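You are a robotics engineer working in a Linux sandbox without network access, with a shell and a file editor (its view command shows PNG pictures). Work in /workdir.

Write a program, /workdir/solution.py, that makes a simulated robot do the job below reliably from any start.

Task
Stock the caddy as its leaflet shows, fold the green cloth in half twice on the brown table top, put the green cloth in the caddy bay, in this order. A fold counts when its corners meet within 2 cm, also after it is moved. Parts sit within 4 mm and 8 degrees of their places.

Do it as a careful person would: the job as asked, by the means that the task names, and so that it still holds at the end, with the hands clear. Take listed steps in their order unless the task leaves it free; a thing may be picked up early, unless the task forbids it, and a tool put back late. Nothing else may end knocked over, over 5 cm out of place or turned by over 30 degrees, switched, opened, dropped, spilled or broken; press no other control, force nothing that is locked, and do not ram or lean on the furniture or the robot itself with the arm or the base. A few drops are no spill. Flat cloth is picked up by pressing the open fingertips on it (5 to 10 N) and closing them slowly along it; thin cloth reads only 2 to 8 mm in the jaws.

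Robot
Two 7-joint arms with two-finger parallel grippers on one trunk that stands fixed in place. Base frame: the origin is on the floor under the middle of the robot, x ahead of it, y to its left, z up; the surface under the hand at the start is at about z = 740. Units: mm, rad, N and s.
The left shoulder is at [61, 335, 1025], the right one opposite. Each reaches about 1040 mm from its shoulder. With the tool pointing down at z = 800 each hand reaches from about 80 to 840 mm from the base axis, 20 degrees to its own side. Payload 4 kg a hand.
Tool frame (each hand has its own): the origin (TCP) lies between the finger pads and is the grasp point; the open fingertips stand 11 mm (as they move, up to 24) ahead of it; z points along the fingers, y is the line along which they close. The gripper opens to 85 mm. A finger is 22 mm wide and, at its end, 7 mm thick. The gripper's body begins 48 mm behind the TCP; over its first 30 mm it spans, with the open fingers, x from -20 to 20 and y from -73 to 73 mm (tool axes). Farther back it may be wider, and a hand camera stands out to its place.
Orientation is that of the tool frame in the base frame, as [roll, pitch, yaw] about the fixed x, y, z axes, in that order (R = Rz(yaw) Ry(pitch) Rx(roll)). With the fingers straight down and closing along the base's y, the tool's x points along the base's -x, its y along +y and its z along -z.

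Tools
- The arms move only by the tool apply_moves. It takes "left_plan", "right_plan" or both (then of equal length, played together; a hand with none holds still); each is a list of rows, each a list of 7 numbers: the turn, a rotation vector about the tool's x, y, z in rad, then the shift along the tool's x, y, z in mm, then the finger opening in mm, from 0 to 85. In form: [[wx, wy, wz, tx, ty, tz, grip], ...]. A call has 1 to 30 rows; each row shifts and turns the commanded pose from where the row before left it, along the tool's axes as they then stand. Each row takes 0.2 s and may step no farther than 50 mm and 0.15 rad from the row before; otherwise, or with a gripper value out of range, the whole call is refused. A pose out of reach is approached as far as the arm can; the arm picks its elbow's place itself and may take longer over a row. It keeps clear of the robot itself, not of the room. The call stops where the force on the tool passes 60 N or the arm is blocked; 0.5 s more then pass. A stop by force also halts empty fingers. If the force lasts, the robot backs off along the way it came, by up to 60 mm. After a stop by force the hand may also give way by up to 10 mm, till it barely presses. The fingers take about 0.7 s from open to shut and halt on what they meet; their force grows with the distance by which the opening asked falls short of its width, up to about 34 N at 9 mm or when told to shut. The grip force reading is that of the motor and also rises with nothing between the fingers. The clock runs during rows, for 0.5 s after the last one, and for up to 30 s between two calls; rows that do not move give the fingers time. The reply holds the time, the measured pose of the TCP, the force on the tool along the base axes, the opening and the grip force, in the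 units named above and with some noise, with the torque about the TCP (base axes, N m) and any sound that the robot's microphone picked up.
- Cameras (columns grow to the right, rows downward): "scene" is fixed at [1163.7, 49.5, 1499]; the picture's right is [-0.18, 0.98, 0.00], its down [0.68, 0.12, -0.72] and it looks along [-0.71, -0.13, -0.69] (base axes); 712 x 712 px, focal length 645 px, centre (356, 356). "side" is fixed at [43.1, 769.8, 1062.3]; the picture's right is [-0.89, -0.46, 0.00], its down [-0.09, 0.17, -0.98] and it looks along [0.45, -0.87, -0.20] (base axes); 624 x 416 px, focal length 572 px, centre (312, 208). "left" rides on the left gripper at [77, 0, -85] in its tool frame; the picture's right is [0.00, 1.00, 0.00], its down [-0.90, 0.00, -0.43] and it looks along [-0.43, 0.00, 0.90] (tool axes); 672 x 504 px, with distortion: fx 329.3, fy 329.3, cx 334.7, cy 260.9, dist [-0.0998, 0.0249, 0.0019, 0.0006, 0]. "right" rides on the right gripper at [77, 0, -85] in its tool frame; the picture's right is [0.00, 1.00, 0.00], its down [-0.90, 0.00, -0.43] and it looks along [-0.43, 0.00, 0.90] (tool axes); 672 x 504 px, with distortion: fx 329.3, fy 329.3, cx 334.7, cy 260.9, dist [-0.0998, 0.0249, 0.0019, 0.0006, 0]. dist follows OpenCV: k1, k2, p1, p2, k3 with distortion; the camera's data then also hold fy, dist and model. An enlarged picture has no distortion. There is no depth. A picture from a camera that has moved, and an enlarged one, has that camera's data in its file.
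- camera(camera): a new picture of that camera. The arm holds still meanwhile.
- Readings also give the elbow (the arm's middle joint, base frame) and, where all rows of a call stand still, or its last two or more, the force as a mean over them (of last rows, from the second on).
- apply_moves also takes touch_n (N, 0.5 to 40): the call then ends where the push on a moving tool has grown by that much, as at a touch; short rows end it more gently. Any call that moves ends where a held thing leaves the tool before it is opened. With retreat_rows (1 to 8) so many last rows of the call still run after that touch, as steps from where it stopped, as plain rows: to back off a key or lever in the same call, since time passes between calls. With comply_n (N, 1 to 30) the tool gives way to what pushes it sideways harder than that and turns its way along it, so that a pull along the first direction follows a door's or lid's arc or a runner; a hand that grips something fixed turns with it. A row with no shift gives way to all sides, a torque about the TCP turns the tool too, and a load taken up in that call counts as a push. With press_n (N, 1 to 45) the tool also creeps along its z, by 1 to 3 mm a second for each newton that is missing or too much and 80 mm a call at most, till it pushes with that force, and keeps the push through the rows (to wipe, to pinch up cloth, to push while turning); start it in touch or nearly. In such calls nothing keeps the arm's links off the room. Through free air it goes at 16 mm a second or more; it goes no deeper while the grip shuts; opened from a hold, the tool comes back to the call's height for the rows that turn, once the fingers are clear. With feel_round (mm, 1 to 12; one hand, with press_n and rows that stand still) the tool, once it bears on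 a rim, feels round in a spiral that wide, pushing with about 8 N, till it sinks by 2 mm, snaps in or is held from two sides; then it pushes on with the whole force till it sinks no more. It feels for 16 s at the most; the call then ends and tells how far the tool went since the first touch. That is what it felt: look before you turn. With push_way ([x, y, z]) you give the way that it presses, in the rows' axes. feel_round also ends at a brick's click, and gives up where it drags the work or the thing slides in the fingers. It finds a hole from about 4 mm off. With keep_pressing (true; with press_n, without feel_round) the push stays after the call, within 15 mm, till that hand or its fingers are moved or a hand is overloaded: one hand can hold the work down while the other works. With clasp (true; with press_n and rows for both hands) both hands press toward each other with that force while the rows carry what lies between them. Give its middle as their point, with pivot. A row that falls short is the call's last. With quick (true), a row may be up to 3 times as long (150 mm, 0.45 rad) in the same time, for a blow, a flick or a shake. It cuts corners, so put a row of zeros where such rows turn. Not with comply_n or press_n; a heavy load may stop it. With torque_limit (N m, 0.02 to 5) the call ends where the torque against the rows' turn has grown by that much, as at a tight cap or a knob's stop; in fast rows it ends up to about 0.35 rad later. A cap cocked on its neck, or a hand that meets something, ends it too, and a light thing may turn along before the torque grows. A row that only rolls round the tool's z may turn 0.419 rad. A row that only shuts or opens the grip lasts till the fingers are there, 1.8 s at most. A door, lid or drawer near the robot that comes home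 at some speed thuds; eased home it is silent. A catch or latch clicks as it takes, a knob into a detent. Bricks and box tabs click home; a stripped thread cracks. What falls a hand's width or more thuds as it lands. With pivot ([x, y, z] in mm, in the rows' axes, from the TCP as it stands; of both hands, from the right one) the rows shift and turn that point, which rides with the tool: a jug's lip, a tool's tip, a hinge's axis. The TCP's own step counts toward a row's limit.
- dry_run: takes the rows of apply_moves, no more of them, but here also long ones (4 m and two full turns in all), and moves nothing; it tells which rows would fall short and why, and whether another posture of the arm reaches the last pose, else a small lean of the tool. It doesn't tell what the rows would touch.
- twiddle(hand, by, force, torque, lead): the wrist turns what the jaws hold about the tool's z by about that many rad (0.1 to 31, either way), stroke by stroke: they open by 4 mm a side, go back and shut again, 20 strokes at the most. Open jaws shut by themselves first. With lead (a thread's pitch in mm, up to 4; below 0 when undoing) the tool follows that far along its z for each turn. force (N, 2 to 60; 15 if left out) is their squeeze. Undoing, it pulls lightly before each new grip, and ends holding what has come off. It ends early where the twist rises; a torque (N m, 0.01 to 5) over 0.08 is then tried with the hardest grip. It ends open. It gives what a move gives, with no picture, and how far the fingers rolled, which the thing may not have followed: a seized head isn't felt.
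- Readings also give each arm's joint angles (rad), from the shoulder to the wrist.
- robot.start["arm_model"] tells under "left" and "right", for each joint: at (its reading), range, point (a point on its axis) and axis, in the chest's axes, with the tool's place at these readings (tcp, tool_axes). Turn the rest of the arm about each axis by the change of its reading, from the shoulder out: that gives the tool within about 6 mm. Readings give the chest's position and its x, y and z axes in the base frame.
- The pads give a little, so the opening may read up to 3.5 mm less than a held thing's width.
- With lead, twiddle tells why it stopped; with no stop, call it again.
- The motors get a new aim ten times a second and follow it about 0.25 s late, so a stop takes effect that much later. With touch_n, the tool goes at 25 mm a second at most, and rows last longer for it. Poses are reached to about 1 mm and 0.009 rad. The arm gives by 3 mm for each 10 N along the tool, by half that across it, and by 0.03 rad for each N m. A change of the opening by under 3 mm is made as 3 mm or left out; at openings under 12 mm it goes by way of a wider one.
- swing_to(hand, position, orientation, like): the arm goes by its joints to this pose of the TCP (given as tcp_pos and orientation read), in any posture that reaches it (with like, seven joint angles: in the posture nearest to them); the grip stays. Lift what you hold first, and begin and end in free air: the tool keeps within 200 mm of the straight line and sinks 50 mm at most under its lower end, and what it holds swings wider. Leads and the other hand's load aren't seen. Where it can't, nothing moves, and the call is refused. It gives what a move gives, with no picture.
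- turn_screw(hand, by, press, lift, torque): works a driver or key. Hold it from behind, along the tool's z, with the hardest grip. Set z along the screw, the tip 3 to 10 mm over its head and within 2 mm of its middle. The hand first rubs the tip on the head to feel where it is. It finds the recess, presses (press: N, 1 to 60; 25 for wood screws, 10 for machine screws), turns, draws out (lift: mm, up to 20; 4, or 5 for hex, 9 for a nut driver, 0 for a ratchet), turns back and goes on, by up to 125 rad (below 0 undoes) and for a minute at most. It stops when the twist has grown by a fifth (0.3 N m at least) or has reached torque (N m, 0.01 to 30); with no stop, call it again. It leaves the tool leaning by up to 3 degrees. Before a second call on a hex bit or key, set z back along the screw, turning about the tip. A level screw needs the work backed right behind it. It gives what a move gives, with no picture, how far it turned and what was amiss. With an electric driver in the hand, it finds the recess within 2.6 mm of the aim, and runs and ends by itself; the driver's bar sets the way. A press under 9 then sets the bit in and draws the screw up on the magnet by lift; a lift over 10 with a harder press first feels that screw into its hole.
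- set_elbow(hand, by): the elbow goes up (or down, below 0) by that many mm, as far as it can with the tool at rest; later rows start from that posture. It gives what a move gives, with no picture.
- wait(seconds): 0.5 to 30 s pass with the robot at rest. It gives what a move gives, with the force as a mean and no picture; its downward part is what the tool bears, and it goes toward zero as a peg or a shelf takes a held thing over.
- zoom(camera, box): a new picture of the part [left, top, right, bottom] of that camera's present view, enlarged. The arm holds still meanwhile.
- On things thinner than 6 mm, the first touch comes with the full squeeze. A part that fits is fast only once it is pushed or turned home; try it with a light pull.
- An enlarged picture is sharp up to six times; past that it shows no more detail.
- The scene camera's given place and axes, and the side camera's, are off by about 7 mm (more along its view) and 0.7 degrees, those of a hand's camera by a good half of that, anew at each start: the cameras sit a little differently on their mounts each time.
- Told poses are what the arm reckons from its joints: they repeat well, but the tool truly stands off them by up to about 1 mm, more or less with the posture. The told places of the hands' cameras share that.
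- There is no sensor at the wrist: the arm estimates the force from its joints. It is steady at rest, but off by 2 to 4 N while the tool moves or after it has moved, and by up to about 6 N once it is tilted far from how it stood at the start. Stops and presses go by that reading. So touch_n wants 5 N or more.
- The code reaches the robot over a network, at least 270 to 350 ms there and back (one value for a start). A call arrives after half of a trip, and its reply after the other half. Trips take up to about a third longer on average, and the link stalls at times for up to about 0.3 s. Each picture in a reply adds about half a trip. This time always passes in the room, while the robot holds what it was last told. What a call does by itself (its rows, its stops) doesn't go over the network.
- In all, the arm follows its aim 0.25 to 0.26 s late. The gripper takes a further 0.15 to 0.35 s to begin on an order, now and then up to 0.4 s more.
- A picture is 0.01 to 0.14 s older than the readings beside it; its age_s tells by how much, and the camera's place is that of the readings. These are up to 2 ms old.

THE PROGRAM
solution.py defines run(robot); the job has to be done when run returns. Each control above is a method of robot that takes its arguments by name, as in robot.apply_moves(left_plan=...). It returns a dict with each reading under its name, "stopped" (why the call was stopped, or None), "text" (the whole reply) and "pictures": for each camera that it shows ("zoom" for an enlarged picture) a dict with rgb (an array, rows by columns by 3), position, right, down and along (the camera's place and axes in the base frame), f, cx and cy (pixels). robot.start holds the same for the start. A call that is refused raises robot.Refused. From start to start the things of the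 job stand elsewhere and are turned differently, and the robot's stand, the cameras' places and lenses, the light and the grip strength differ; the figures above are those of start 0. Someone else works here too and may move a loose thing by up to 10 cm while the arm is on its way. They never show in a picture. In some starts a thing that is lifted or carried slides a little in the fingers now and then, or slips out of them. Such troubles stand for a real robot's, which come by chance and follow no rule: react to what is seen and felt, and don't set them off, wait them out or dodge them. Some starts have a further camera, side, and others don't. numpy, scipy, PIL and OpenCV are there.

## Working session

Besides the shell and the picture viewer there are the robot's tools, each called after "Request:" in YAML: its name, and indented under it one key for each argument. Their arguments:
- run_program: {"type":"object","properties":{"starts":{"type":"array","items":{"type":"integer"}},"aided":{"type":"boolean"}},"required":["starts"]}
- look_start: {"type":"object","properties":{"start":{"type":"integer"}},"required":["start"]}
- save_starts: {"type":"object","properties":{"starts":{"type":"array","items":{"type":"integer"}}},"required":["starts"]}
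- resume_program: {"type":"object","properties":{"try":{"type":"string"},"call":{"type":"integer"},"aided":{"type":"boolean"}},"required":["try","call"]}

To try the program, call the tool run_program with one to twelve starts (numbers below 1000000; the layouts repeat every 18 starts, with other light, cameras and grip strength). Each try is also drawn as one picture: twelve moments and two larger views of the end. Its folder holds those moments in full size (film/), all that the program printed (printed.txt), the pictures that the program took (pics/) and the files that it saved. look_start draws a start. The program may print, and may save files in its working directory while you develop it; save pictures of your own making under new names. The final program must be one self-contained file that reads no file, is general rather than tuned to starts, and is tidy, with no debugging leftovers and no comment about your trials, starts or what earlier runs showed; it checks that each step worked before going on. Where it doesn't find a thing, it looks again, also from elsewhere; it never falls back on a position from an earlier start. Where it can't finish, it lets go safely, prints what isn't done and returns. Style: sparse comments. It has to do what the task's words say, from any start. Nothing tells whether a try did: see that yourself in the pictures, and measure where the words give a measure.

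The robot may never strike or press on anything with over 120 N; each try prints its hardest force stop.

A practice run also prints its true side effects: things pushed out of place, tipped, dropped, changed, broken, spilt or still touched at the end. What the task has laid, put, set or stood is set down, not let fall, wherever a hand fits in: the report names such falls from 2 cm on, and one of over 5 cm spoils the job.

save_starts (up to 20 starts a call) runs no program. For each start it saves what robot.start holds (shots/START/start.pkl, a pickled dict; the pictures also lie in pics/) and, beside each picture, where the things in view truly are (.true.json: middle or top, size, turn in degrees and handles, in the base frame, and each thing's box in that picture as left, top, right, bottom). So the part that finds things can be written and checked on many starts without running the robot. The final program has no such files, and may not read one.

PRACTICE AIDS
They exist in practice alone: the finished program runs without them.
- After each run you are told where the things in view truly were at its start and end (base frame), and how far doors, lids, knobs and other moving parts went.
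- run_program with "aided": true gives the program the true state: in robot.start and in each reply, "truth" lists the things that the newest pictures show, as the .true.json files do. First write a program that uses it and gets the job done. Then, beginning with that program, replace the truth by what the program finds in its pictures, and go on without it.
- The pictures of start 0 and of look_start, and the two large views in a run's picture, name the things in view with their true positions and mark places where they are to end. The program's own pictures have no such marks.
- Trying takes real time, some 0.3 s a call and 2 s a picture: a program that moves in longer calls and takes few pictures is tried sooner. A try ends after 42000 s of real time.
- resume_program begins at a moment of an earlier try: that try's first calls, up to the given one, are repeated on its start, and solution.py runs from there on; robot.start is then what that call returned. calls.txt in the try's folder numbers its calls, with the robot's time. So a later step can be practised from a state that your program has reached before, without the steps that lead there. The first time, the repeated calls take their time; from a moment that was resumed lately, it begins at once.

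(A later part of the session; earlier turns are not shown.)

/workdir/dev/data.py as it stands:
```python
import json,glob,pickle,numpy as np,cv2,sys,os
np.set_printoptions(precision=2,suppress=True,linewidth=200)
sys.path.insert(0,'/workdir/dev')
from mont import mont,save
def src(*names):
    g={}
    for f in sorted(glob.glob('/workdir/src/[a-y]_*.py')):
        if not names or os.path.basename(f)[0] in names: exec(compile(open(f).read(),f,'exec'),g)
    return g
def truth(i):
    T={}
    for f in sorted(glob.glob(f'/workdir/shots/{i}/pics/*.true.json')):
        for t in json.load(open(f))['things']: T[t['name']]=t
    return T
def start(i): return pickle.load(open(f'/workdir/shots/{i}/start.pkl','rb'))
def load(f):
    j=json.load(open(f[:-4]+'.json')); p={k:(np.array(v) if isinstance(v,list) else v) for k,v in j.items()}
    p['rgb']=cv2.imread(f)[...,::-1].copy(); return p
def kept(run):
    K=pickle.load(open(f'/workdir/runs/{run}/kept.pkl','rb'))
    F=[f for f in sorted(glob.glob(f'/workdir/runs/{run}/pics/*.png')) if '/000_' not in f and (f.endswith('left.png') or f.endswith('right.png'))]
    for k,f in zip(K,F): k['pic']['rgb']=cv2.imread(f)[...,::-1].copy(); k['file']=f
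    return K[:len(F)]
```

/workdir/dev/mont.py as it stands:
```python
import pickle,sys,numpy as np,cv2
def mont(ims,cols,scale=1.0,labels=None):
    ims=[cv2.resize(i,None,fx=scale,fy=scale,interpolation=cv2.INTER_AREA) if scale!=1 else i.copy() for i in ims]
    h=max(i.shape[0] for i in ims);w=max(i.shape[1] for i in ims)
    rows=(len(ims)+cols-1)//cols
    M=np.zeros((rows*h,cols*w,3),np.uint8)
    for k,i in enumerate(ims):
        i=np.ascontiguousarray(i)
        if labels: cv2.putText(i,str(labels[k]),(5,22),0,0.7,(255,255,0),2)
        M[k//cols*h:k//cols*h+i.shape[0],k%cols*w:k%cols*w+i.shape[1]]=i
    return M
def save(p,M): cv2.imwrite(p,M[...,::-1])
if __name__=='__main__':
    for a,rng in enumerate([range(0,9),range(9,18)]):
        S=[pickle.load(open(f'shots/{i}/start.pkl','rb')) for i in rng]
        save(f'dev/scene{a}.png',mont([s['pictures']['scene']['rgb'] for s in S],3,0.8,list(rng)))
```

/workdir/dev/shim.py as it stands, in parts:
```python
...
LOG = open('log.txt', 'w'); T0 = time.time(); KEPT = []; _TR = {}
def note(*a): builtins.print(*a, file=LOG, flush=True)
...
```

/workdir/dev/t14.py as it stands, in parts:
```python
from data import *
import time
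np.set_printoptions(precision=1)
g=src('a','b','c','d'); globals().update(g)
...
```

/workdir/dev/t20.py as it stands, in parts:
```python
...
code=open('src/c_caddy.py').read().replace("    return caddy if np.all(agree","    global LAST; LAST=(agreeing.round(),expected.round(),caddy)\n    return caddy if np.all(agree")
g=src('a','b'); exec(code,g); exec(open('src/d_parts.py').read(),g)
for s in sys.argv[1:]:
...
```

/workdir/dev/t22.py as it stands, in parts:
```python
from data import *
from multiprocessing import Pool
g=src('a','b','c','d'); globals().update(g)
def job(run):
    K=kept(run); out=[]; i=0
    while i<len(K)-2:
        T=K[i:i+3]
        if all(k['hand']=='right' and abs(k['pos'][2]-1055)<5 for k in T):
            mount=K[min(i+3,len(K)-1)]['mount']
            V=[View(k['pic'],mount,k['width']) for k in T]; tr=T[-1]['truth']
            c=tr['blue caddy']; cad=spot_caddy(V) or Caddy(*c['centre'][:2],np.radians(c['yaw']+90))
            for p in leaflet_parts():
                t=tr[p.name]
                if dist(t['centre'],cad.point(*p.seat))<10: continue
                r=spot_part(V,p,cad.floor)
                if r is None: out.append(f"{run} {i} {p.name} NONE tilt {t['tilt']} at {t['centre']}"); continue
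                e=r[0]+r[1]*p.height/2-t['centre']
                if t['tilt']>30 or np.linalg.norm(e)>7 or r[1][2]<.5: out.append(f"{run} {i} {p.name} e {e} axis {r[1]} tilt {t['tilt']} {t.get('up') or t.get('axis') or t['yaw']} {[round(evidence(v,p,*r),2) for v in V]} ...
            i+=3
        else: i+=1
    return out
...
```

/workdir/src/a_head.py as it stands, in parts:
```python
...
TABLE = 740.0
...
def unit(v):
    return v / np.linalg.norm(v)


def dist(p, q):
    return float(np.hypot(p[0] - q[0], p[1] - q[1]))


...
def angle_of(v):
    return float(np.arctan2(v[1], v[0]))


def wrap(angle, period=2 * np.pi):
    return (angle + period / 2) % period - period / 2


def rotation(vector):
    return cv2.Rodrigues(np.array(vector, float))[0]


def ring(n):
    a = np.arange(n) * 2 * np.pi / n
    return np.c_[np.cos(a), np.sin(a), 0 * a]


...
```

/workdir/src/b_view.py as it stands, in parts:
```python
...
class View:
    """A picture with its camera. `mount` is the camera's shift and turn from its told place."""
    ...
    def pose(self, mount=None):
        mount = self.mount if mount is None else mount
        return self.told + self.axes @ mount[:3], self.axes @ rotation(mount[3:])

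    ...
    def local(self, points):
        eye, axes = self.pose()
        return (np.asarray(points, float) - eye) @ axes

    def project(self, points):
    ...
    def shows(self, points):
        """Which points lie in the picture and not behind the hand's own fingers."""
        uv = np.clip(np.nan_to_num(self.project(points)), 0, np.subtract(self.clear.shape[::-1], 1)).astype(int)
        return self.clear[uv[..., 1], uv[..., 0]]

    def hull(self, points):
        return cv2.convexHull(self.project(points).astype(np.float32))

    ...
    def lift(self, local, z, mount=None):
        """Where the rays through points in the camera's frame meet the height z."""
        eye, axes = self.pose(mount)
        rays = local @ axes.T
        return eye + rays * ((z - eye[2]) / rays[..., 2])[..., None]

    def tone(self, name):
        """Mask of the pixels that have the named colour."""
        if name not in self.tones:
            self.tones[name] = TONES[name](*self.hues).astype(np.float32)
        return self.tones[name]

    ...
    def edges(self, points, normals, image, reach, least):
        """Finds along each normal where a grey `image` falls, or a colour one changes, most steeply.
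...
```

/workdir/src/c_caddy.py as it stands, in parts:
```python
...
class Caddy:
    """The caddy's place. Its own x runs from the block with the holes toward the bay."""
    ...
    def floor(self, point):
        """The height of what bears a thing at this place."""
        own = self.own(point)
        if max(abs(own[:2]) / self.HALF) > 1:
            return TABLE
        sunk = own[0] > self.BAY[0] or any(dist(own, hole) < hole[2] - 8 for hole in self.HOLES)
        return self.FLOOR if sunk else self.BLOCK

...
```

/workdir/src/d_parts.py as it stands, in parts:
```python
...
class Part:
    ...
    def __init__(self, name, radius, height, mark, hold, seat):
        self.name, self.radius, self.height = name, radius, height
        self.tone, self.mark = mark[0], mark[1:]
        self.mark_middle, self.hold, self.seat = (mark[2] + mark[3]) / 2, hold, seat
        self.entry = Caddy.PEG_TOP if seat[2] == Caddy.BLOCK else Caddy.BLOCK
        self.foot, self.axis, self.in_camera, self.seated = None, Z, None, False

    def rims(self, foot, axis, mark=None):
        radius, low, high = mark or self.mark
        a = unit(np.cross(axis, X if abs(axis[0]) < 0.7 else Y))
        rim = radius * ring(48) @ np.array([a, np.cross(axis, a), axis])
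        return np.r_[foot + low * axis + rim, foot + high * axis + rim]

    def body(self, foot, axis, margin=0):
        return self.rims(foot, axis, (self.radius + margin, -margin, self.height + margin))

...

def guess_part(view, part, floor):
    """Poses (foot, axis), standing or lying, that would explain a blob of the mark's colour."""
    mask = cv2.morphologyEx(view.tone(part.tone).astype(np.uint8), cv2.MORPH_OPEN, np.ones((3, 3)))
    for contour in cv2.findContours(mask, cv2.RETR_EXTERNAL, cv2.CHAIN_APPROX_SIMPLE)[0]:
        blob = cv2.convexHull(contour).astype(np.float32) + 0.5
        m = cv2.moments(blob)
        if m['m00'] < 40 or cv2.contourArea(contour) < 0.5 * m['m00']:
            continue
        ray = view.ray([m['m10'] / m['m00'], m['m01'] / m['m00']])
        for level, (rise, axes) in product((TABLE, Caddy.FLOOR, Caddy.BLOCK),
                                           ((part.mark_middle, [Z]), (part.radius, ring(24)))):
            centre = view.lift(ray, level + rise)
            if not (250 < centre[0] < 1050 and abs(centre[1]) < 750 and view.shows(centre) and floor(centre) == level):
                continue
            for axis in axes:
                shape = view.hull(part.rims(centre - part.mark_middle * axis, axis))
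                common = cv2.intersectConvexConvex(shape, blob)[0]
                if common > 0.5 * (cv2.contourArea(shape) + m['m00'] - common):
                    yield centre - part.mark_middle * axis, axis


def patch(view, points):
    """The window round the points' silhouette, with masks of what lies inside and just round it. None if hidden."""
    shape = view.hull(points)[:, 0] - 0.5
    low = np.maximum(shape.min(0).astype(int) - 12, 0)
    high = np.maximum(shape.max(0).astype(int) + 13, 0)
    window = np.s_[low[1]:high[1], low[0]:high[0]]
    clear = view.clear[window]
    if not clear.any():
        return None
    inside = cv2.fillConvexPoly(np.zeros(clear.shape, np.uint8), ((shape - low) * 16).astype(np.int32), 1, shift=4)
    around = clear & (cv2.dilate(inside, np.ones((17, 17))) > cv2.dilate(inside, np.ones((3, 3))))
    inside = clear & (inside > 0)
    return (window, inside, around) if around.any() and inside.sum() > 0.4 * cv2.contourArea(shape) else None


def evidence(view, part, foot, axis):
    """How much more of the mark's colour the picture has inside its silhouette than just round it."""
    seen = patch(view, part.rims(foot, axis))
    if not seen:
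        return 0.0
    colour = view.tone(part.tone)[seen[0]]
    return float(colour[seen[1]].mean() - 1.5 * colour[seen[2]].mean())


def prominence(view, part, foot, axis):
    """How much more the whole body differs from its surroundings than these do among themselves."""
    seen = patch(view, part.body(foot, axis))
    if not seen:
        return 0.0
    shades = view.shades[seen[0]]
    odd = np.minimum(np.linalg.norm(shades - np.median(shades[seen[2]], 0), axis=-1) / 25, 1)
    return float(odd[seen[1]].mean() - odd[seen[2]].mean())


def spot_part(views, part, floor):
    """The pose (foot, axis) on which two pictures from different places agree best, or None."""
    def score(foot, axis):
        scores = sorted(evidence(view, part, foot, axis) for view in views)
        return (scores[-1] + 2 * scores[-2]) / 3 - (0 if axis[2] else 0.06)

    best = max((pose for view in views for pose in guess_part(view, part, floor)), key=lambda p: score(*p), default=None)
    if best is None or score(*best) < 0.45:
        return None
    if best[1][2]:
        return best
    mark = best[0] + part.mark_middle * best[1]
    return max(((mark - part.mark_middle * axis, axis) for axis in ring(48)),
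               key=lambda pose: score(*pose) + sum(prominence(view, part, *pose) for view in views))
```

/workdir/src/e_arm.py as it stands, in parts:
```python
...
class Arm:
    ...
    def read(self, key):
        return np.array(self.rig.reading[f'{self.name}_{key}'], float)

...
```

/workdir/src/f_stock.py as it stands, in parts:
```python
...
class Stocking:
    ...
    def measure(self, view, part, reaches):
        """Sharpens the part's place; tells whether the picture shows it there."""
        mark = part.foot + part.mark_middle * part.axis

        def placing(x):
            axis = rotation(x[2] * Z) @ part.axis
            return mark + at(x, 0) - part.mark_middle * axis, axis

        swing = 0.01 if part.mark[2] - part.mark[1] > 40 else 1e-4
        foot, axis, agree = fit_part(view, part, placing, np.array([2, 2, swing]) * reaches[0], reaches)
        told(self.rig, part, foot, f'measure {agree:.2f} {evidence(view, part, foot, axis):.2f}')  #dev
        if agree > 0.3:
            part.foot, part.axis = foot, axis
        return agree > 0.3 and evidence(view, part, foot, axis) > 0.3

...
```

```bash
cd /workdir; for s in 72 78 88; do echo == $s; sed -n '/^toppled/,$p' runs/015_start$s/log.txt | grep -vE "^ +(File|~|\^|arm|for|raise|return|sheet|middle|self|job)|^<|^$|caddy|spot.*(roller|stain).*tilt 0|^(left|right|chest)" | cut -c1-150 | sed -E 's/ +/ /g' | head -$([ $s = 72 ] && echo 26 || echo 75); done
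```

```text
== 72
toppled filler tub {'name': 'filler tub', 'centre': [612.0, -298.0, 770.0], 'size': [49.0, 49.0, 42.0], 'yaw': -61.0, 'tilt': 88, 'foot_top_z': [737.0
 spot None filler pic 8 err None tilt 88 t 68.2
 spot None filler pic 11 err None tilt 88 t 79.5
 spot [-0.9 -0.4 0. ] filler pic 14 err [20.2 8.3 21.5] tilt 88 t 90.9
 measure 0.50 0.29 filler pic 15 err [20.3 8.8 21.5] tilt 88 t 95.9
MISHAP the filler tub is not where it was
 spot [-1. -0.3 0. ] filler pic 19 err [20. 2.8 21.5] tilt 88 t 110.4
 measure 0.43 0.21 filler pic 20 err [22.9 5.4 21.5] tilt 88 t 115.4
MISHAP the filler tub is not where it was
 spot [-1. -0.3 0. ] filler pic 24 err [19.9 2.7 21.5] tilt 88 t 130.1
 measure 0.43 0.19 filler pic 25 err [23.1 5.3 21.5] tilt 88 t 135.1
MISHAP the filler tub is not where it was
 spot [-1. -0.3 0. ] filler pic 29 err [20.3 2.7 21.5] tilt 88 t 149.7
 measure 0.40 0.20 filler pic 30 err [23. 5.1 21.5] tilt 88 t 154.7
MISHAP the filler tub is not where it was
 spot [-1. -0.3 0. ] filler pic 34 err [20.1 2.9 21.5] tilt 88 t 169.3
 measure 0.38 0.22 filler pic 35 err [22.9 5.2 21.5] tilt 88 t 174.4
MISHAP the filler tub is not where it was
 spot [-1. -0.3 0. ] filler pic 39 err [20.3 2.9 21.5] tilt 88 t 189.2
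 measure 0.37 0.20 filler pic 40 err [23.2 5.4 21.5] tilt 88 t 194.3
MISHAP the filler tub is not where it was
 spot [-1. -0.3 0. ] filler pic 44 err [19.8 2.7 21.5] tilt 88 t 209.0
 measure 0.42 0.20 filler pic 45 err [23.1 5. 21.5] tilt 88 t 214.0
MISHAP the filler tub is not where it was
 spot [-1. -0.3 0. ] filler pic 49 err [20. 2.9 21.5] tilt 88 t 228.8
 measure 0.42 0.19 filler pic 50 err [23.5 5. 21.5] tilt 88 t 233.9
== 78
toppled filler tub {'name': 'filler tub', 'centre': [534.0, -166.0, 764.0], 'size': [49.0, 49.0, 42.0], 'yaw': 1.0, 'tilt': 88, 'foot_top_z': [731.0, 
 spot [-0. -1. 0.] filler pic 8 err [-0.1 20.6 21.5] tilt 88 t 59.3
 spot [1. 0.3 0. ] stain pic 8 err [-57.3 -44.1 33.5] tilt 90 t 59.3
 measure 0.70 0.65 filler pic 9 err [-1.6 23.2 21.5] tilt 88 t 66.3
 measure 0.72 0.63 filler pic 10 err [-1.7 22.6 21.5] tilt 88 t 68.1
grip filler tub 48.4 25.2 tilt 0.95 yaw -1.57
 measure 0.00 0.49 filler pic 11 err [ 0.3 22.6 21.5] tilt 88 t 74.7
 spot [0. 0. 1.] filler pic 14 err [0.6 1.1 0. ] tilt 0 t 97.5
 spot None stain pic 14 err None tilt 90 t 97.5
 measure 1.00 0.93 filler pic 15 err [-0.1 1.8 0. ] tilt 0 t 101.9
 measure 1.00 0.95 filler pic 16 err [-0.3 1.8 0. ] tilt 0 t 103.8
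grip filler tub 48.4 26.4 tilt 0.0 yaw 3.14
 measure 1.00 0.97 filler pic 17 err [-0.3 1.2 0. ] tilt 0 t 109.5
 in hand [-0. -0. -0.1] [ 0.2 -0.2 -0. ] 1.0 48.4
 held filler pic 18 err [-0.2 2.5 -1. ] tilt 0 t 112.5
 down False [ 0.2 0.7 -0.2] [ 0.9 0.3 -0.3]
 sits 1.00 [1.1 0.1 0.1] filler pic 19 err [0.8 1.5 0.1] tilt 0 t 118.7
 measure 0.70 0.92 roller pic 20 err [-0.3 -0.8 0. ] tilt 0 t 125.5
 measure 0.57 0.92 roller pic 21 err [-0.4 -0.9 0. ] tilt 0 t 127.3
grip roller sleeve 34.5 25.8 tilt 0.0 yaw 5.76
 measure 0.52 0.92 roller pic 22 err [ 0.1 -0.8 0. ] tilt 0 t 133.7
 in hand [-0. 0. 0.] [-0. -0. -0.] 0.98 34.5
 held roller pic 23 err [ 0.8 2.1 -0.4] tilt 0 t 139.6
 down False [ 0.1 0.1 -0.1] [0.1 1.9 0.9]
 sits 0.97 [-0.1 -0.3 -0.8] roller pic 24 err [-0.5 1.5 -0.8] tilt 0 t 147.6
 measure 0.67 0.58 stain pic 25 err [-57.1 -44.4 33.5] tilt 90 t 150.1
 measure 0.50 0.49 stain pic 26 err [-56.9 -44.1 33.5] tilt 90 t 151.9
grip stain bottle 17.7 0.6 tilt 0.0 yaw 3.4
MISHAP the stain bottle is not in the jaws
 spot [1. 0.1 0. ] stain pic 30 err [-58.4 -30.3 33.5] tilt 90 t 173.0
 measure 0.45 0.45 stain pic 31 err [-59.1 -38. 33.5] tilt 90 t 177.6
 measure 0.48 0.39 stain pic 32 err [-58.7 -37.1 33.5] tilt 90 t 179.4
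grip stain bottle 17.1 1.4 tilt 0.0 yaw 3.27
MISHAP the stain bottle is not in the jaws
 spot [1. 0.1 0. ] stain pic 36 err [-59.3 -31.4 33.5] tilt 90 t 200.7
 measure 0.48 0.47 stain pic 37 err [-59. -37.2 33.5] tilt 90 t 205.3
 measure 0.52 0.32 stain pic 38 err [-58.5 -37.6 33.5] tilt 90 t 207.0
grip stain bottle 17.7 1.0 tilt 0.0 yaw 3.27
MISHAP the stain bottle is not in the jaws
 spot [1. 0.1 0. ] stain pic 42 err [-59.1 -32. 33.5] tilt 90 t 228.5
 measure 0.65 0.55 stain pic 43 err [-58.6 -36.6 33.5] tilt 90 t 233.2
 measure 0.35 0.57 stain pic 44 err [-58.8 -35.8 33.5] tilt 90 t 235.0
grip stain bottle 16.8 1.6 tilt 0.0 yaw 3.27
MISHAP the stain bottle is not in the jaws
 spot [1. 0.1 0. ] stain pic 48 err [-58.5 -31.4 33.5] tilt 90 t 256.1
 measure 0.47 0.50 stain pic 49 err [-58.1 -37.6 33.5] tilt 90 t 260.7
 measure 0.47 0.41 stain pic 50 err [-57.8 -36.8 33.5] tilt 90 t 262.4
grip stain bottle 17.1 1.1 tilt 0.0 yaw 3.27
MISHAP the stain bottle is not in the jaws
 spot [1. 0.1 0. ] stain pic 54 err [-59. -32.4 33.5] tilt 90 t 283.4
 measure 0.43 0.58 stain pic 55 err [-58.8 -36.5 33.5] tilt 90 t 288.0
 measure 0.42 0.58 stain pic 56 err [-58.2 -35.8 33.5] tilt 90 t 289.8
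grip stain bottle 17.7 0.7 tilt 0.0 yaw 3.27
MISHAP the stain bottle is not in the jaws
 spot [1. 0.1 0. ] stain pic 60 err [-58.8 -32.4 32.5] tilt 90 t 311.0
 measure 0.33 0.48 stain pic 61 err [-58.1 -37.5 32.5] tilt 90 t 315.5
 measure 0.48 0.31 stain pic 62 err [-58.6 -38.3 32.5] tilt 90 t 317.4
grip stain bottle 17.1 1.3 tilt 0.0 yaw 3.27
MISHAP the stain bottle is not in the jaws
 spot [1. 0.1 0. ] stain pic 66 err [-57.9 -30.7 33.5] tilt 90 t 338.6
 measure 0.60 0.49 stain pic 67 err [-57.6 -37.2 33.5] tilt 90 t 343.2
 measure 0.65 0.35 stain pic 68 err [-58.5 -37.4 33.5] tilt 90 t 345.0
grip stain bottle 17.7 0.9 tilt 0.0 yaw 3.27
MISHAP the stain bottle is not in the jaws
 spot [1. 0.1 0. ] stain pic 72 err [-58. -32.6 33.5] tilt 90 t 365.9
 measure 0.48 0.51 stain pic 73 err [-57.7 -37.6 33.5] tilt 90 t 370.5
 measure 0.53 0.33 stain pic 74 err [-58.1 -38.4 33.5] tilt 90 t 372.2
grip stain bottle 17.1 0.7 tilt 0.0 yaw 3.27
MISHAP the stain bottle is not in the jaws
ERR Failed('the stain bottle could not be seated') Traceback (most recent call last):
== 88
toppled roller sleeve {'name': 'roller sleeve', 'centre': [597.0, -349.0, 763.0], 'size': [35.0, 33.0, 76.0], 'yaw': 87.0, 'tilt': 90, 'foot_top_z': [
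 spot [-1. 0. 0.] roller pic 20 err [38.8 -0.3 38. ] tilt 90 t 118.4
 measure 0.75 0.97 roller pic 21 err [39.3 -0. 38. ] tilt 90 t 122.9
 measure 0.77 0.95 roller pic 22 err [40. -0.9 38. ] tilt 90 t 124.7
grip roller sleeve 35.2 36.9 tilt 0.0 yaw 3.14
 measure 0.78 0.92 roller pic 23 err [39.8 1.7 38. ] tilt 90 t 130.9
STOP stopped in row 7 (right hand): the force on the tool changed by as much as was asked; the commanded pose now lies on the row's line, as far along
 spot [0. 1. 0.] roller pic 26 err [ 0.9 -38.6 38. ] tilt 90 t 153.9
 measure 0.85 0.99 roller pic 27 err [ 1.4 -39.1 38. ] tilt 90 t 160.6
 measure 0.87 0.97 roller pic 28 err [ 1.3 -38.9 38. ] tilt 90 t 162.4
grip roller sleeve 34.8 36.4 tilt 0.0 yaw 4.71
 measure 0.95 0.94 roller pic 29 err [ 0.8 -38.7 38. ] tilt 90 t 168.8
STOP stopped in row 7 (right hand): the force on the tool changed by as much as was asked; the commanded pose now lies on the row's line, as far along
 spot [0. 1. 0.] roller pic 32 err [ 1. -38.4 38. ] tilt 90 t 193.8
 measure 0.92 0.98 roller pic 33 err [ 1.8 -39. 38. ] tilt 90 t 196.8
 measure 0.85 0.95 roller pic 34 err [ 0.9 -38.3 38. ] tilt 90 t 198.7
grip roller sleeve 34.8 36.6 tilt 0.0 yaw 4.71
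 measure 0.91 0.95 roller pic 35 err [ 1. -38.7 38. ] tilt 90 t 205.1
STOP stopped in row 17 (right hand): the held thing left the tool; the commanded pose is now the measured one
MISHAP a move was stopped: stopped in row 17 (right hand): the held thing left the tool; the commanded pose is now the measured one
 spot [ 1. -0.1 0. ] roller pic 39 err [-37.9 5. 38. ] tilt 90 t 224.7
 measure 0.65 0.97 roller pic 40 err [-38.1 8.2 38. ] tilt 90 t 229.5
 measure 0.87 0.97 roller pic 41 err [-37.3 7.8 38. ] tilt 90 t 231.4
grip roller sleeve 35.2 36.5 tilt 0.0 yaw 3.01
 measure 0.95 0.94 roller pic 42 err [-37.7 6.9 38. ] tilt 90 t 237.7
STOP stopped in row 14 (right hand): the held thing left the tool; the commanded pose is now the measured one
MISHAP a move was stopped: stopped in row 14 (right hand): the held thing left the tool; the commanded pose is now the measured one
 spot [0. 1. 0.] roller pic 46 err [ 0.9 -37.5 38. ] tilt 90 t 255.9
 measure 0.65 0.96 roller pic 47 err [ 0.7 -39.2 38. ] tilt 90 t 258.9
 measure 0.92 0.97 roller pic 48 err [ 2. -38.1 38. ] tilt 90 t 260.8
grip roller sleeve 35.2 36.9 tilt 0.0 yaw 4.71
 measure 0.83 0.95 roller pic 49 err [ -0.5 -38.4 38. ] tilt 90 t 267.1
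 spot [0. 1. 0.] roller pic 52 err [ 0.2 -37.9 38. ] tilt 90 t 292.2
 measure 0.80 0.98 roller pic 53 err [ 0.9 -38.9 38. ] tilt 90 t 295.1
 measure 0.83 0.97 roller pic 54 err [ -0.3 -38. 38. ] tilt 90 t 296.9
grip roller sleeve 34.8 36.4 tilt 0.0 yaw 4.71
 measure 0.98 0.95 roller pic 55 err [ 0.8 -38.1 38. ] tilt 90 t 303.2
STOP stopped in row 7 (right hand): the force on the tool changed by as much as was asked; the commanded pose now lies on the row's line, as far along
 spot [0. 1. 0.] roller pic 58 err [ 1. -37.8 38. ] tilt 90 t 328.1
 measure 0.72 0.97 roller pic 59 err [ 1.6 -38.4 38. ] tilt 90 t 331.0
 measure 0.93 0.98 roller pic 60 err [ 0.9 -37.8 38. ] tilt 90 t 332.9
grip roller sleeve 34.8 37.1 tilt 0.0 yaw 4.71
 measure 0.90 0.95 roller pic 61 err [ -0. -38.1 38. ] tilt 90 t 339.0
STOP stopped in row 9 (right hand): the held thing left the tool; the commanded pose is now the measured one
MISHAP a move was stopped: stopped in row 9 (right hand): the held thing left the tool; the commanded pose is now the measured one
 spot [0.6 0.8 0. ] roller pic 65 err [-23.8 -31.6 38. ] tilt 90 t 356.7
 measure 0.88 0.98 roller pic 66 err [-26.6 -28.5 38. ] tilt 90 t 362.4
 measure 0.88 0.98 roller pic 67 err [-25.4 -28.8 38. ] tilt 90 t 364.2
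grip roller sleeve 35.2 36.9 tilt 0.0 yaw 4.06
 measure 0.86 0.93 roller pic 68 err [-22.5 -30.7 38. ] tilt 90 t 370.7
STOP stopped in row 7 (right hand): the force on the tool changed by as much as was asked; the commanded pose now lies on the row's line, as far along
 spot [-0. -1. 0.] roller pic 71 err [ 0.8 37.9 38. ] tilt 90 t 394.8
 measure 0.87 0.93 roller pic 72 err [-0.5 39.4 38. ] tilt 90 t 398.3
 measure 0.85 0.86 roller pic 73 err [-1.1 39.7 38. ] tilt 90 t 400.1
grip roller sleeve 35.2 37.0 tilt 0.95 yaw -1.57
 measure 1.00 0.90 roller pic 74 err [-0.8 38.7 38. ] tilt 90 t 406.4
STOP stopped in row 7 (right hand): the force on the tool changed by as much as was asked; the commanded pose now lies on the row's line, as far along
ERR Failed('the roller sleeve could not be seated') Traceback (most recent call last):
```

```bash
cd /workdir; cat > dev/t24.py <<'E'
from data import *
g=src('a','b','c','d'); globals().update(g)
I=[];L=[]
for st,name,idx in ((78,'stain bottle',(28,29,30,31)),(72,'filler tub',(12,13,14,15))):
    K=kept(f'015_start{st}')
    for j in idx:
        k=K[j]; v=View(k['pic'],k['mount'],k['width']); c=np.array(k['truth'][name]['centre']); u=v.project(c); h=int(70*v.focal[0]/v.local(c)[2])
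        I.append(cv2.resize(cv2.getRectSubPix(k['pic']['rgb'],(2*h,2*h),tuple(u)),(330,330),interpolation=cv2.INTER_CUBIC)); L.append(f'{st}:{j}')
save('a.png',mont(I,4,1,L))
E
cd dev; python3 t24.py
```

```text
(no output)
```

View /workdir/dev/a.png

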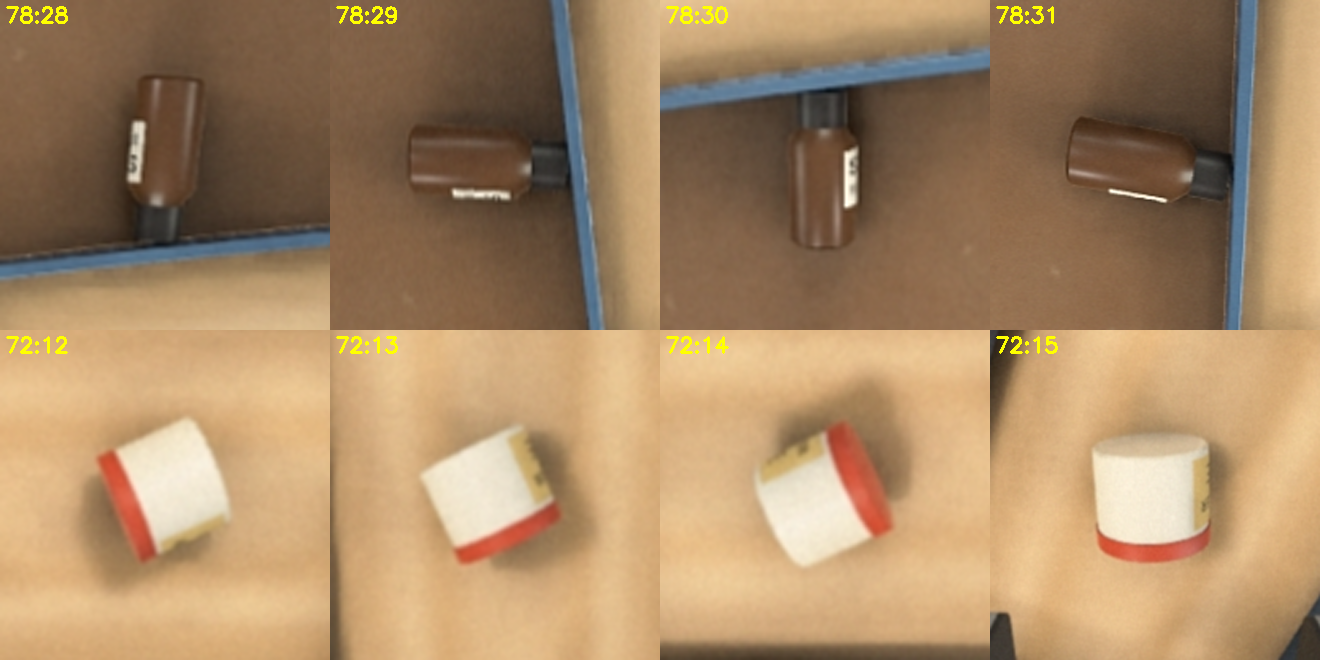

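```bash
cd /workdir; python3 - <<'E'
p='src/d_parts.py'; s=open(p).read()
a=s.index("def patch(view, points):")
s=s[:a]+'''def evidence(view, part, foot, axis):
    """How much more of the mark's colour the picture has inside its silhouette than just round it."""
    shape = view.hull(part.rims(foot, axis))[:, 0] - 0.5
    low = np.maximum(shape.min(0).astype(int) - 12, 0)
    high = np.maximum(shape.max(0).astype(int) + 13, 0)
    window = np.s_[low[1]:high[1], low[0]:high[0]]
    clear, colour = view.clear[window], view.tone(part.tone)[window]
    if not clear.any():
        return 0.0
    inside = cv2.fillConvexPoly(np.zeros(clear.shape, np.uint8), ((shape - low) * 16).astype(np.int32), 1, shift=4)
    around = clear & (cv2.dilate(inside, np.ones((17, 17))) > cv2.dilate(inside, np.ones((3, 3))))
    inside = clear & (inside > 0)
    if not around.any() or inside.sum() <= 0.4 * cv2.contourArea(shape):
        return 0.0
    return float(colour[inside].mean() - 1.5 * colour[around].mean())


def flanks(view, part, foot, axis):
    """How far the picture has an edge along both sides of the body."""
    side = np.tile(unit(np.cross(axis, foot - view.eye)), (12, 1))
    line = foot + np.linspace(0.08, 0.7, 12)[:, None] * part.height * axis
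    return np.prod([np.mean([view.edges(line + part.radius * way, way, view.shades, reach, least)[1]
                             for reach, least in product((2.5, 4.5), (4, 9))]) for way in (side, -side)])


def spot_part(views, part, floor):
    """The pose (foot, axis) on which two pictures from different places agree best, or None."""
    def score(foot, axis):
        scores = sorted(evidence(view, part, foot, axis) for view in views)
        return (scores[-1] + 2 * scores[-2]) / 3 - (0 if axis[2] else 0.06)

    best = max((pose for view in views for pose in guess_part(view, part, floor)), key=lambda p: score(*p), default=None)
    if best is None or score(*best) < 0.4:
        return None
    if best[1][2]:
        return best
    mark = best[0] + part.mark_middle * best[1]
    either_way_up = abs(part.mark_middle - part.height / 2) < 2
    return max(((mark - part.mark_middle * axis, axis) for axis in ring(72) if axis[1] < 0.01 or not either_way_up),
               key=lambda pose: score(*pose) + np.mean([flanks(view, part, *pose) for view in views]))
'''
s=s.replace("(part.radius, ring(24))","(part.radius, ring(36))")
open(p,'w').write(s)
p='src/f_stock.py'; s=open(p).read()
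s=s.replace("""        swing = 0.01 if part.mark[2] - part.mark[1] > 40 else 1e-4
""","""        # A mark that is about as long as it is wide tells nothing of the direction.
        swing = 0.01 if abs(part.mark[2] - part.mark[1] - 2 * part.mark[0]) > 20 else 1e-4
""")
open(p,'w').write(s)
p='dev/t22.py'; s=open(p).read()
s=s.replace("""e {e} axis {r[1]} tilt {t['tilt']} {t.get('up') or t.get('axis') or t['yaw']} {[round(evidence(v,p,*r),2) for v in V]}""","""e {e} dturn {np.degrees(wrap(angle_of(r[1])-np.radians(t['yaw']+90),np.pi)):.0f} {r[1][2]} tilt {t['tilt']} {[round(evidence(v,p,*r),2) for v in V]} {[float(round(flanks(v,p,*r),2)) for v in V]}""").replace("o[:5]","o[:14]").replace("if r is None: out","if r is None:\n                    if min(dist(t['centre'],k['pos']) for k in T)<150: out").replace("at {t['centre']}\"); continue","at {t['centre']}\")\n                    continue")
open(p,'w').write(s)
E
cd dev; time python3 t22.py 014_start58 014_start64 014_start65 015_start72 015_start78 015_start83 014_start60 015_start80| sed -E 's/ +/ /g'
```

```text
014_start58 19 stain bottle e [ 1.72 -0.69 -0.5 ] dturn 1 0.0 tilt 90 [0.59, 0.47, 0.64] [0.94, 0.9, 0.98]
014_start58 25 stain bottle e [ 1.81 -0.45 -0.5 ] dturn 0 0.0 tilt 90 [0.51, 0.59, 0.69] [0.94, 0.98, 0.98]
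014_start64 16 stain bottle e [ 0.33 1.5 -0.5 ] dturn -2 0.0 tilt 90 [0.53, 0.62, 0.76] [0.69, 0.82, 0.84]
014_start64 22 stain bottle e [0.62 1.36 0.5 ] dturn 0 0.0 tilt 90 [0.61, 0.68, 0.82] [1.0, 1.0, 1.0]
014_start65 16 stain bottle e [-1.65 2.21 -0.5 ] dturn 2 0.0 tilt 90 [0.72, 0.74, 0.83] [0.96, 0.98, 0.94]
014_start65 21 stain bottle e [ 0.5 2.34 -0.5 ] dturn -3 0.0 tilt 90 [0.75, 0.74, 0.86] [0.98, 0.88, 1.0]
014_start65 26 stain bottle e [ 0.74 2.04 -0.5 ] dturn -3 0.0 tilt 90 [0.74, 0.78, 0.86] [0.96, 0.92, 0.94]
014_start65 31 stain bottle e [-1.08 2.41 -0.5 ] dturn 2 0.0 tilt 90 [0.73, 0.73, 0.83] [0.94, 0.98, 1.0]
014_start65 36 stain bottle e [ 0.77 0.92 -0.5 ] dturn -3 0.0 tilt 90 [0.75, 0.76, 0.87] [0.98, 1.0, 0.9]
014_start65 41 stain bottle e [-1.42 2.14 -0.5 ] dturn 2 0.0 tilt 90 [0.72, 0.75, 0.83] [0.92, 0.98, 0.96]
014_start65 46 stain bottle e [-1.19 2.39 -0.5 ] dturn 2 0.0 tilt 90 [0.73, 0.73, 0.82] [0.96, 1.0, 1.0]
014_start65 51 stain bottle e [ 0.73 2.34 -0.5 ] dturn -3 0.0 tilt 90 [0.73, 0.71, 0.83] [1.0, 0.88, 0.96]
014_start65 56 stain bottle e [ 0.64 1.99 -0.5 ] dturn -3 0.0 tilt 90 [0.73, 0.73, 0.84] [1.0, 0.92, 0.96]
015_start72 6 filler tub e [-2.26 0.78 0.5 ] dturn 1 0.0 tilt 88 [0.43, 0.3, 0.59] [0.94, 0.94, 0.84]
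015_start72 6 roller sleeve e [-2.54 8.11 0. ] dturn -64 1.0 tilt 0 [0.0, 0.84, 0.79] [0.0, 0.62, 0.3]
015_start72 9 filler tub NONE tilt 88 at [612.0, -298.0, 770.0]
015_start72 12 filler tub e [0.51 0.95 0.5 ] dturn -4 0.0 tilt 88 [0.85, 0.54, 0.82] [0.73, 0.88, 0.81]
015_start72 17 filler tub e [-1.25 0.16 0.5 ] dturn -4 0.0 tilt 88 [0.48, 0.33, 0.64] [0.88, 0.96, 0.88]
015_start72 17 roller sleeve e [-0.14 7.25 0. ] dturn -64 1.0 tilt 0 [0.0, 0.81, 0.86] [0.0, 0.34, 0.3]
015_start72 22 filler tub e [-1.38 0.01 0.5 ] dturn -4 0.0 tilt 88 [0.49, 0.32, 0.65] [0.88, 0.92, 0.9]
015_start72 22 roller sleeve e [-0.38 7.57 0. ] dturn -64 1.0 tilt 0 [0.0, 0.81, 0.86] [0.0, 0.38, 0.27]
015_start72 27 filler tub e [-1.03 0.01 0.5 ] dturn -4 0.0 tilt 88 [0.47, 0.32, 0.65] [0.85, 0.96, 0.88]
015_start72 27 roller sleeve e [-0.01 7.36 0. ] dturn -64 1.0 tilt 0 [0.0, 0.78, 0.84] [0.0, 0.27, 0.24]
015_start72 32 filler tub e [-1.2 0.2 0.5] dturn -4 0.0 tilt 88 [0.47, 0.33, 0.65] [0.88, 0.9, 0.85]
015_start72 32 roller sleeve e [-1.96 8.11 0. ] dturn -64 1.0 tilt 0 [0.0, 0.84, 0.79] [0.0, 0.59, 0.3]
015_start72 37 filler tub e [-0.99 0.23 0.5 ] dturn -4 0.0 tilt 88 [0.48, 0.32, 0.64] [0.85, 0.94, 0.9]
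015_start72 37 roller sleeve e [-1.82 8.26 0. ] dturn -64 1.0 tilt 0 [0.0, 0.83, 0.76] [0.0, 0.6, 0.33]
015_start78 6 filler tub e [-0.06 -0.36 0.5 ] dturn -1 0.0 tilt 88 [0.47, 0.66, 0.86] [0.92, 1.0, 1.0]
015_start78 6 stain bottle e [-0.65 -3.25 0.5 ] dturn 3 0.0 tilt 90 [0.58, 0.63, 0.69] [0.53, 0.52, 0.71]
015_start78 12 stain bottle e [0.74 3.68 0.5 ] dturn -2 0.0 tilt 90 [0.63, 0.42, 0.32] [0.34, 0.88, 0.96]
015_start78 28 stain bottle e [-0.56 1.99 0.5 ] dturn 3 0.0 tilt 90 [0.68, 0.64, 0.61] [0.88, 0.71, 0.78]
015_start78 34 stain bottle e [-1.2 1.9 0.5] dturn 3 0.0 tilt 90 [0.68, 0.68, 0.62] [0.82, 0.71, 0.77]
015_start78 40 stain bottle e [-0.96 1.33 0.5 ] dturn 3 0.0 tilt 90 [0.7, 0.69, 0.65] [0.78, 0.71, 0.82]
015_start78 46 stain bottle e [-0.39 1.86 0.5 ] dturn 2 0.0 tilt 90 [0.69, 0.72, 0.63] [0.69, 0.82, 0.86]
015_start78 52 stain bottle e [-0.82 0.89 0.5 ] dturn 2 0.0 tilt 90 [0.68, 0.68, 0.61] [0.78, 0.8, 0.82]
015_start78 58 stain bottle e [-0.61 0.9 -0.5 ] dturn 1 0.0 tilt 90 [0.7, 0.69, 0.65] [0.75, 0.92, 0.73]
015_start78 64 stain bottle e [-0.61 1.94 0.5 ] dturn 1 0.0 tilt 90 [0.66, 0.66, 0.64] [0.73, 0.74, 0.82]
015_start78 70 stain bottle e [0.14 0.67 0.5 ] dturn 1 0.0 tilt 90 [0.71, 0.64, 0.61] [0.73, 0.96, 0.78]
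015_start83 16 stain bottle e [-1.89 -0.41 -0.5 ] dturn 1 0.0 tilt 90 [0.51, 0.59, 0.72] [0.98, 0.98, 1.0]
015_start83 23 stain bottle e [-0.98 -0.82 -0.5 ] dturn 1 0.0 tilt 90 [0.52, 0.59, 0.69] [1.0, 0.98, 0.86]
015_start83 30 stain bottle e [-0.93 -1.26 -0.5 ] dturn -0 0.0 tilt 90 [0.36, 0.57, 0.7] [0.85, 0.98, 0.96]
014_start60 18 roller sleeve e [0.02 0.17 0. ] dturn -2 0.0 tilt 90 [0.94, 0.91, 0.88] [0.86, 0.78, 0.44]
014_start60 24 roller sleeve e [ 0.1 -0.14 0. ] dturn -2 0.0 tilt 90 [0.91, 0.89, 0.86] [0.9, 0.8, 0.88]
015_start80 11 roller sleeve e [0.36 0.33 0. ] dturn 2 0.0 tilt 90 [0.97, 0.97, 0.96] [1.0, 1.0, 1.0]
015_start80 17 roller sleeve e [0.92 0.94 0. ] dturn -0 0.0 tilt 90 [0.97, 0.98, 1.0] [0.98, 0.88, 1.0]
015_start80 23 roller sleeve e [0.8 3.8 0. ] dturn -54 1.0 tilt 180 [0.83, 0.83, 0.89] [0.78, 0.43, 0.75]
real	0m31.124s
user	0m57.433s
sys	0m0.775s
```

```bash
cd /workdir; python3 - <<'E'
p='src/d_parts.py'; s=open(p).read()
a=s.index("def guess_part("); b=s.index("def evidence(")
s=s[:a]+'''def guess_part(view, part, floor, leaning):
    """Poses (foot, axis) that would explain a blob of the mark's colour: leaning, or else standing or lying."""
    if leaning:
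        axes = np.concatenate([np.sin(a) * ring(16) + np.cos(a) * Z for a in (0.35, 0.7, 1.0, 1.3)])
        stances = [(None, z, axes) for z in range(755, 840, 7)]
    else:
        stances = [(level, level + rise, axes) for level in (TABLE, Caddy.FLOOR, Caddy.BLOCK)
                   for rise, axes in ((part.mark_middle, [Z]), (part.radius, ring(36)))]
    mask = cv2.morphologyEx(view.tone(part.tone).astype(np.uint8), cv2.MORPH_OPEN, np.ones((3, 3)))
    for contour in cv2.findContours(mask, cv2.RETR_EXTERNAL, cv2.CHAIN_APPROX_SIMPLE)[0]:
        blob = cv2.convexHull(contour).astype(np.float32) + 0.5
        m = cv2.moments(blob)
        if m['m00'] < 40 or cv2.contourArea(contour) < 0.5 * m['m00']:
            continue
        ray = view.ray([m['m10'] / m['m00'], m['m01'] / m['m00']])
        for level, z, axes in stances:
            mark = view.lift(ray, z)
            borne = max(map(floor, mark + 45 * ring(6))) > TABLE if leaning else floor(mark) == level
            if not (borne and 250 < mark[0] < 1050 and abs(mark[1]) < 750 and view.shows(mark)):
                continue
            for axis in axes:
                foot = mark - part.mark_middle * axis
                if leaning and not -4 < foot[2] - part.radius * np.hypot(*axis[:2]) - TABLE < 30:
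                    continue
                shape = view.hull(part.rims(foot, axis))
                common = cv2.intersectConvexConvex(shape, blob)[0]
                if common > 0.5 * (cv2.contourArea(shape) + m['m00'] - common):
                    yield foot, axis


'''+s[b:]
a=s.index("def spot_part(")
s=s[:a]+'''def spot_part(views, part, floor):
    """The pose (foot, axis) on which two pictures from different places agree best, or None."""
    def colour(pose):
        scores = sorted(evidence(view, part, *pose) for view in views)
        return (scores[-1] + 2 * scores[-2]) / 3

    def merit(pose):
        return colour(pose) + 0.5 * np.mean([flanks(view, part, *pose) for view in views])

    def turned(pose, turn):
        axis = rotation(turn) @ pose[1]
        return pose[0] + part.mark_middle * (pose[1] - axis), axis

    def guesses(leaning):
        return [pose for view in views for pose in guess_part(view, part, floor, leaning)]

    best = max(guesses(False), key=lambda pose: colour(pose) + 0.06 * pose[1][2], default=None)
    if best and not best[1][2]:
        best = max((turned(best, a * Z) for a in np.radians(range(0, 360, 5))), key=merit)
    sure = best and (colour(best) > 0.62 if best[1][2] else merit(best) > 0.85)
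    if best: note('    flat', part.name[:6], best[1], round(colour(best), 2), round(merit(best), 2))  #dev
    if not sure:
        leaning = max(sorted(guesses(True), key=colour)[-150:], key=merit, default=None)
        for step in (0.12, 0.12, 0.06, 0.06) if leaning else ():
            leaning = max([leaning] + [turned(leaning, s * step * way) for s in (1, -1) for way in (X, Y, Z)], key=merit)
        if leaning: note('    lean', part.name[:6], leaning[1], round(colour(leaning), 2), round(merit(leaning), 2))  #dev
        if leaning and merit(leaning) > max(0.75, merit(best) + 0.2 if best else 0):
            best = leaning
        elif not best or colour(best) < 0.45 and merit(best) < 0.65:
            return None
    if part.reversible and not best[1][2] and best[1][1] > 0:
        return turned(best, np.pi * Z)
    return best
'''
s=s.replace("""        self.entry = Caddy.PEG_TOP if seat[2] == Caddy.BLOCK else Caddy.BLOCK
""","""        self.reversible = seat[2] == Caddy.BLOCK
        self.entry = Caddy.PEG_TOP if self.reversible else Caddy.BLOCK
""")
open(p,'w').write(s)
p='dev/t22.py'; s=open(p).read()
s=s.replace("def job(run):","LOG=[]\ng['note']=lambda *a: LOG.append(' '.join(map(str,a[0:1]+a[2:])).strip())\ndef job(run):")
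s=s.replace("r=spot_part(V,p,cad.floor)","LOG.clear(); t0=time.time(); r=spot_part(V,p,cad.floor); dt=time.time()-t0")
s=s.replace("from multiprocessing","import time\nfrom multiprocessing")
a=s.index("                if r is None:"); b=s.index("            i+=3")
s=s[:a]+'''                e=None if r is None else r[0]+r[1]*p.height/2-t['centre']
                near=min(dist(t['centre'],k['pos']) for k in T)<150
                if (r is None and near) or (r is not None and (np.linalg.norm(e)>9 or 5<t['tilt']<85 or abs(np.degrees(np.arccos(r[1][2]))-t['tilt'])>8)) or (len(LOG)>1 and near):
                    out.append(f"{run} {i} {p.name[:6]} e {e} tilt {t['tilt']} yaw {t['yaw']} z {t['centre'][2]} {LOG} {dt:.1f}s")
'''+s[b:].replace("o[:14]","o[:4]")
open(p,'w').write(s)
E
cd dev; time timeout 560 python3 t22.py | sed -E 's/ +/ /g'
```

```text
013_start39 12 roller e None tilt 17 yaw -24.0 z 1027.0 [] 0.0s
013_start39 12 stain e None tilt 0 yaw 115.0 z 773.0 ['flat [-0.5 0.87 0. ] 0.31 0.35', 'lean [0.6 0. 0.8] 0.08 0.25'] 1.6s
013_start39 16 roller e None tilt 17 yaw -24.0 z 1027.0 [] 0.1s
013_start39 16 stain e None tilt 0 yaw 115.0 z 773.0 ['flat [0. 0. 1.] 0.3 0.3', 'lean [0.64 0. 0.76] 0.08 0.23'] 1.2s
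013_start45 19 stain e [-2.7 10.88 10. ] tilt 35 yaw -160.0 z 785.0 ['flat [0. 0. 1.] 0.42 0.79', 'lean [ 0.09 -0.13 0.99] 0.46 0.83'] 2.3s
013_start45 25 stain e [-11.68 3.25 -4.52] tilt 35 yaw -160.0 z 785.0 ['flat [0. 0. 1.] 0.56 0.83', 'lean [0.33 0.22 0.92] 0.61 1.08'] 2.3s
015_start72 9 filler e [-2.69 -0.14 0.5 ] tilt 88 yaw -61.0 z 770.0 ['flat [-0.87 -0.5 0. ] 0.36 0.67', 'lean [-0.86 -0.44 0.25] 0.55 0.86'] 0.8s
015_start74 17 roller e [ 0.39 -2.68 0. ] tilt 180 yaw 163.0 z 784.0 ['flat [0. 0. 1.] 0.8 1.15'] 0.1s
015_start80 23 roller e [0.8 3.8 0. ] tilt 180 yaw 144.0 z 784.0 ['flat [0. 0. 1.] 0.85 1.18'] 0.1s
real	1m39.797s
user	3m7.194s
sys	0m2.093s
```

```bash
cd /workdir; cat > dev/t24.py <<'E'
from data import *
g=src('a','b','c','d'); globals().update(g)
I=[];L=[]
for st,name,idx in (('013_start45','stain bottle',(19,20,21,22,23,24,25,26,27)),):
    K=kept(st)
    for j in idx:
        k=K[j]; v=View(k['pic'],k['mount'],k['width']); c=np.array(k['truth'][name]['centre']); u=v.project(c); h=int(60*v.focal[0]/v.local(c)[2])
        I.append(cv2.resize(cv2.getRectSubPix(k['pic']['rgb'],(2*h,2*h),tuple(u)),(260,260),interpolation=cv2.INTER_CUBIC)); L.append(f'{j}')
save('a.png',mont(I,5,1,L))
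E
cd dev; python3 t24.py; grep -n "stain" ../runs/013_start45/log.txt | sed -n 2,12p | cut -c1-130; grep -E "STOP|MISHAP|down|felt" ../runs/013_start45/log.txt | cut -c1-120
```

```text
24:   measure 0.92 0.86 stain  pic 13 err [-0.7 -1.2  0. ] tilt 0 t 71.2
25:   measure 0.87 0.90 stain  pic 14 err [-0.5 -1.4  0. ] tilt 0 t 72.9
26:grip stain bottle 28.5 20.2 lean [-0. -0.  0.] yaw 3.4
27:   measure 0.00 0.83 stain  pic 15 err [-0.5 -1.5  0. ] tilt 0 t 78.4
29:   held stain  pic 16 err [ -1.5   6.6 -14. ] tilt 0 t 83.1
32:   held stain  pic 17 err [ -1.5   1.6 -14. ] tilt 6 t 85.5
35:   sits 0.32 [  0.6  -3.8 -12.4] stain  pic 18 err [  1.5 -18.2 -18.4] tilt 35 t 92.6
36:   spot None stain  pic 21 err None tilt 35 t 103.0
37:   spot None stain  pic 24 err None tilt 35 t 114.3
38:   spot [0. 0. 1.] stain  pic 27 err [ 2.2 10.6 10. ] tilt 35 t 124.9
39:   measure 0.50 0.41 stain  pic 28 err [-2.9  7.5 10. ] tilt 35 t 127.9
  down False [0.1 1.  0.6] [ 0.4 -1.  -0.5]
  down False [0.1 0.8 0.7] [ 0.2 -1.2  1.2]
  down False [ 0.  -0.2  1.7] [0.6 0.1 4.4]
STOP stopped in row 5 (right hand): the force on the tool changed by as much as was asked; the commanded pose now lies o
  down True [ 1.2 -0.2 13.8] [-0.2  0.6  0.1]
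STOP stopped in row 3 (right hand): it sank and bears again, or is held from two sides; the commanded pose is now the me
  felt [ 0.  -3.5 -4.5]
STOP stopped in row 4 (right hand): the force on the tool changed by as much as was asked; the commanded pose now lies o
  down True [ 0.5  0.7 17.3] [ 1.2 -0.7  1.5]
  felt [ 1.1 -0.7 15.9]
STOP stopped in row 6 (right hand): the force on the tool changed by as much as was asked; the commanded pose now lies o
  down True [-0.4  0.3  5.9] [ 0.6 -0.4  1. ]
STOP stopped in row 3 (right hand): it sank and bears again, or is held from two sides; the commanded pose is now the me
  felt [  0.7   3.1 -10.6]
```

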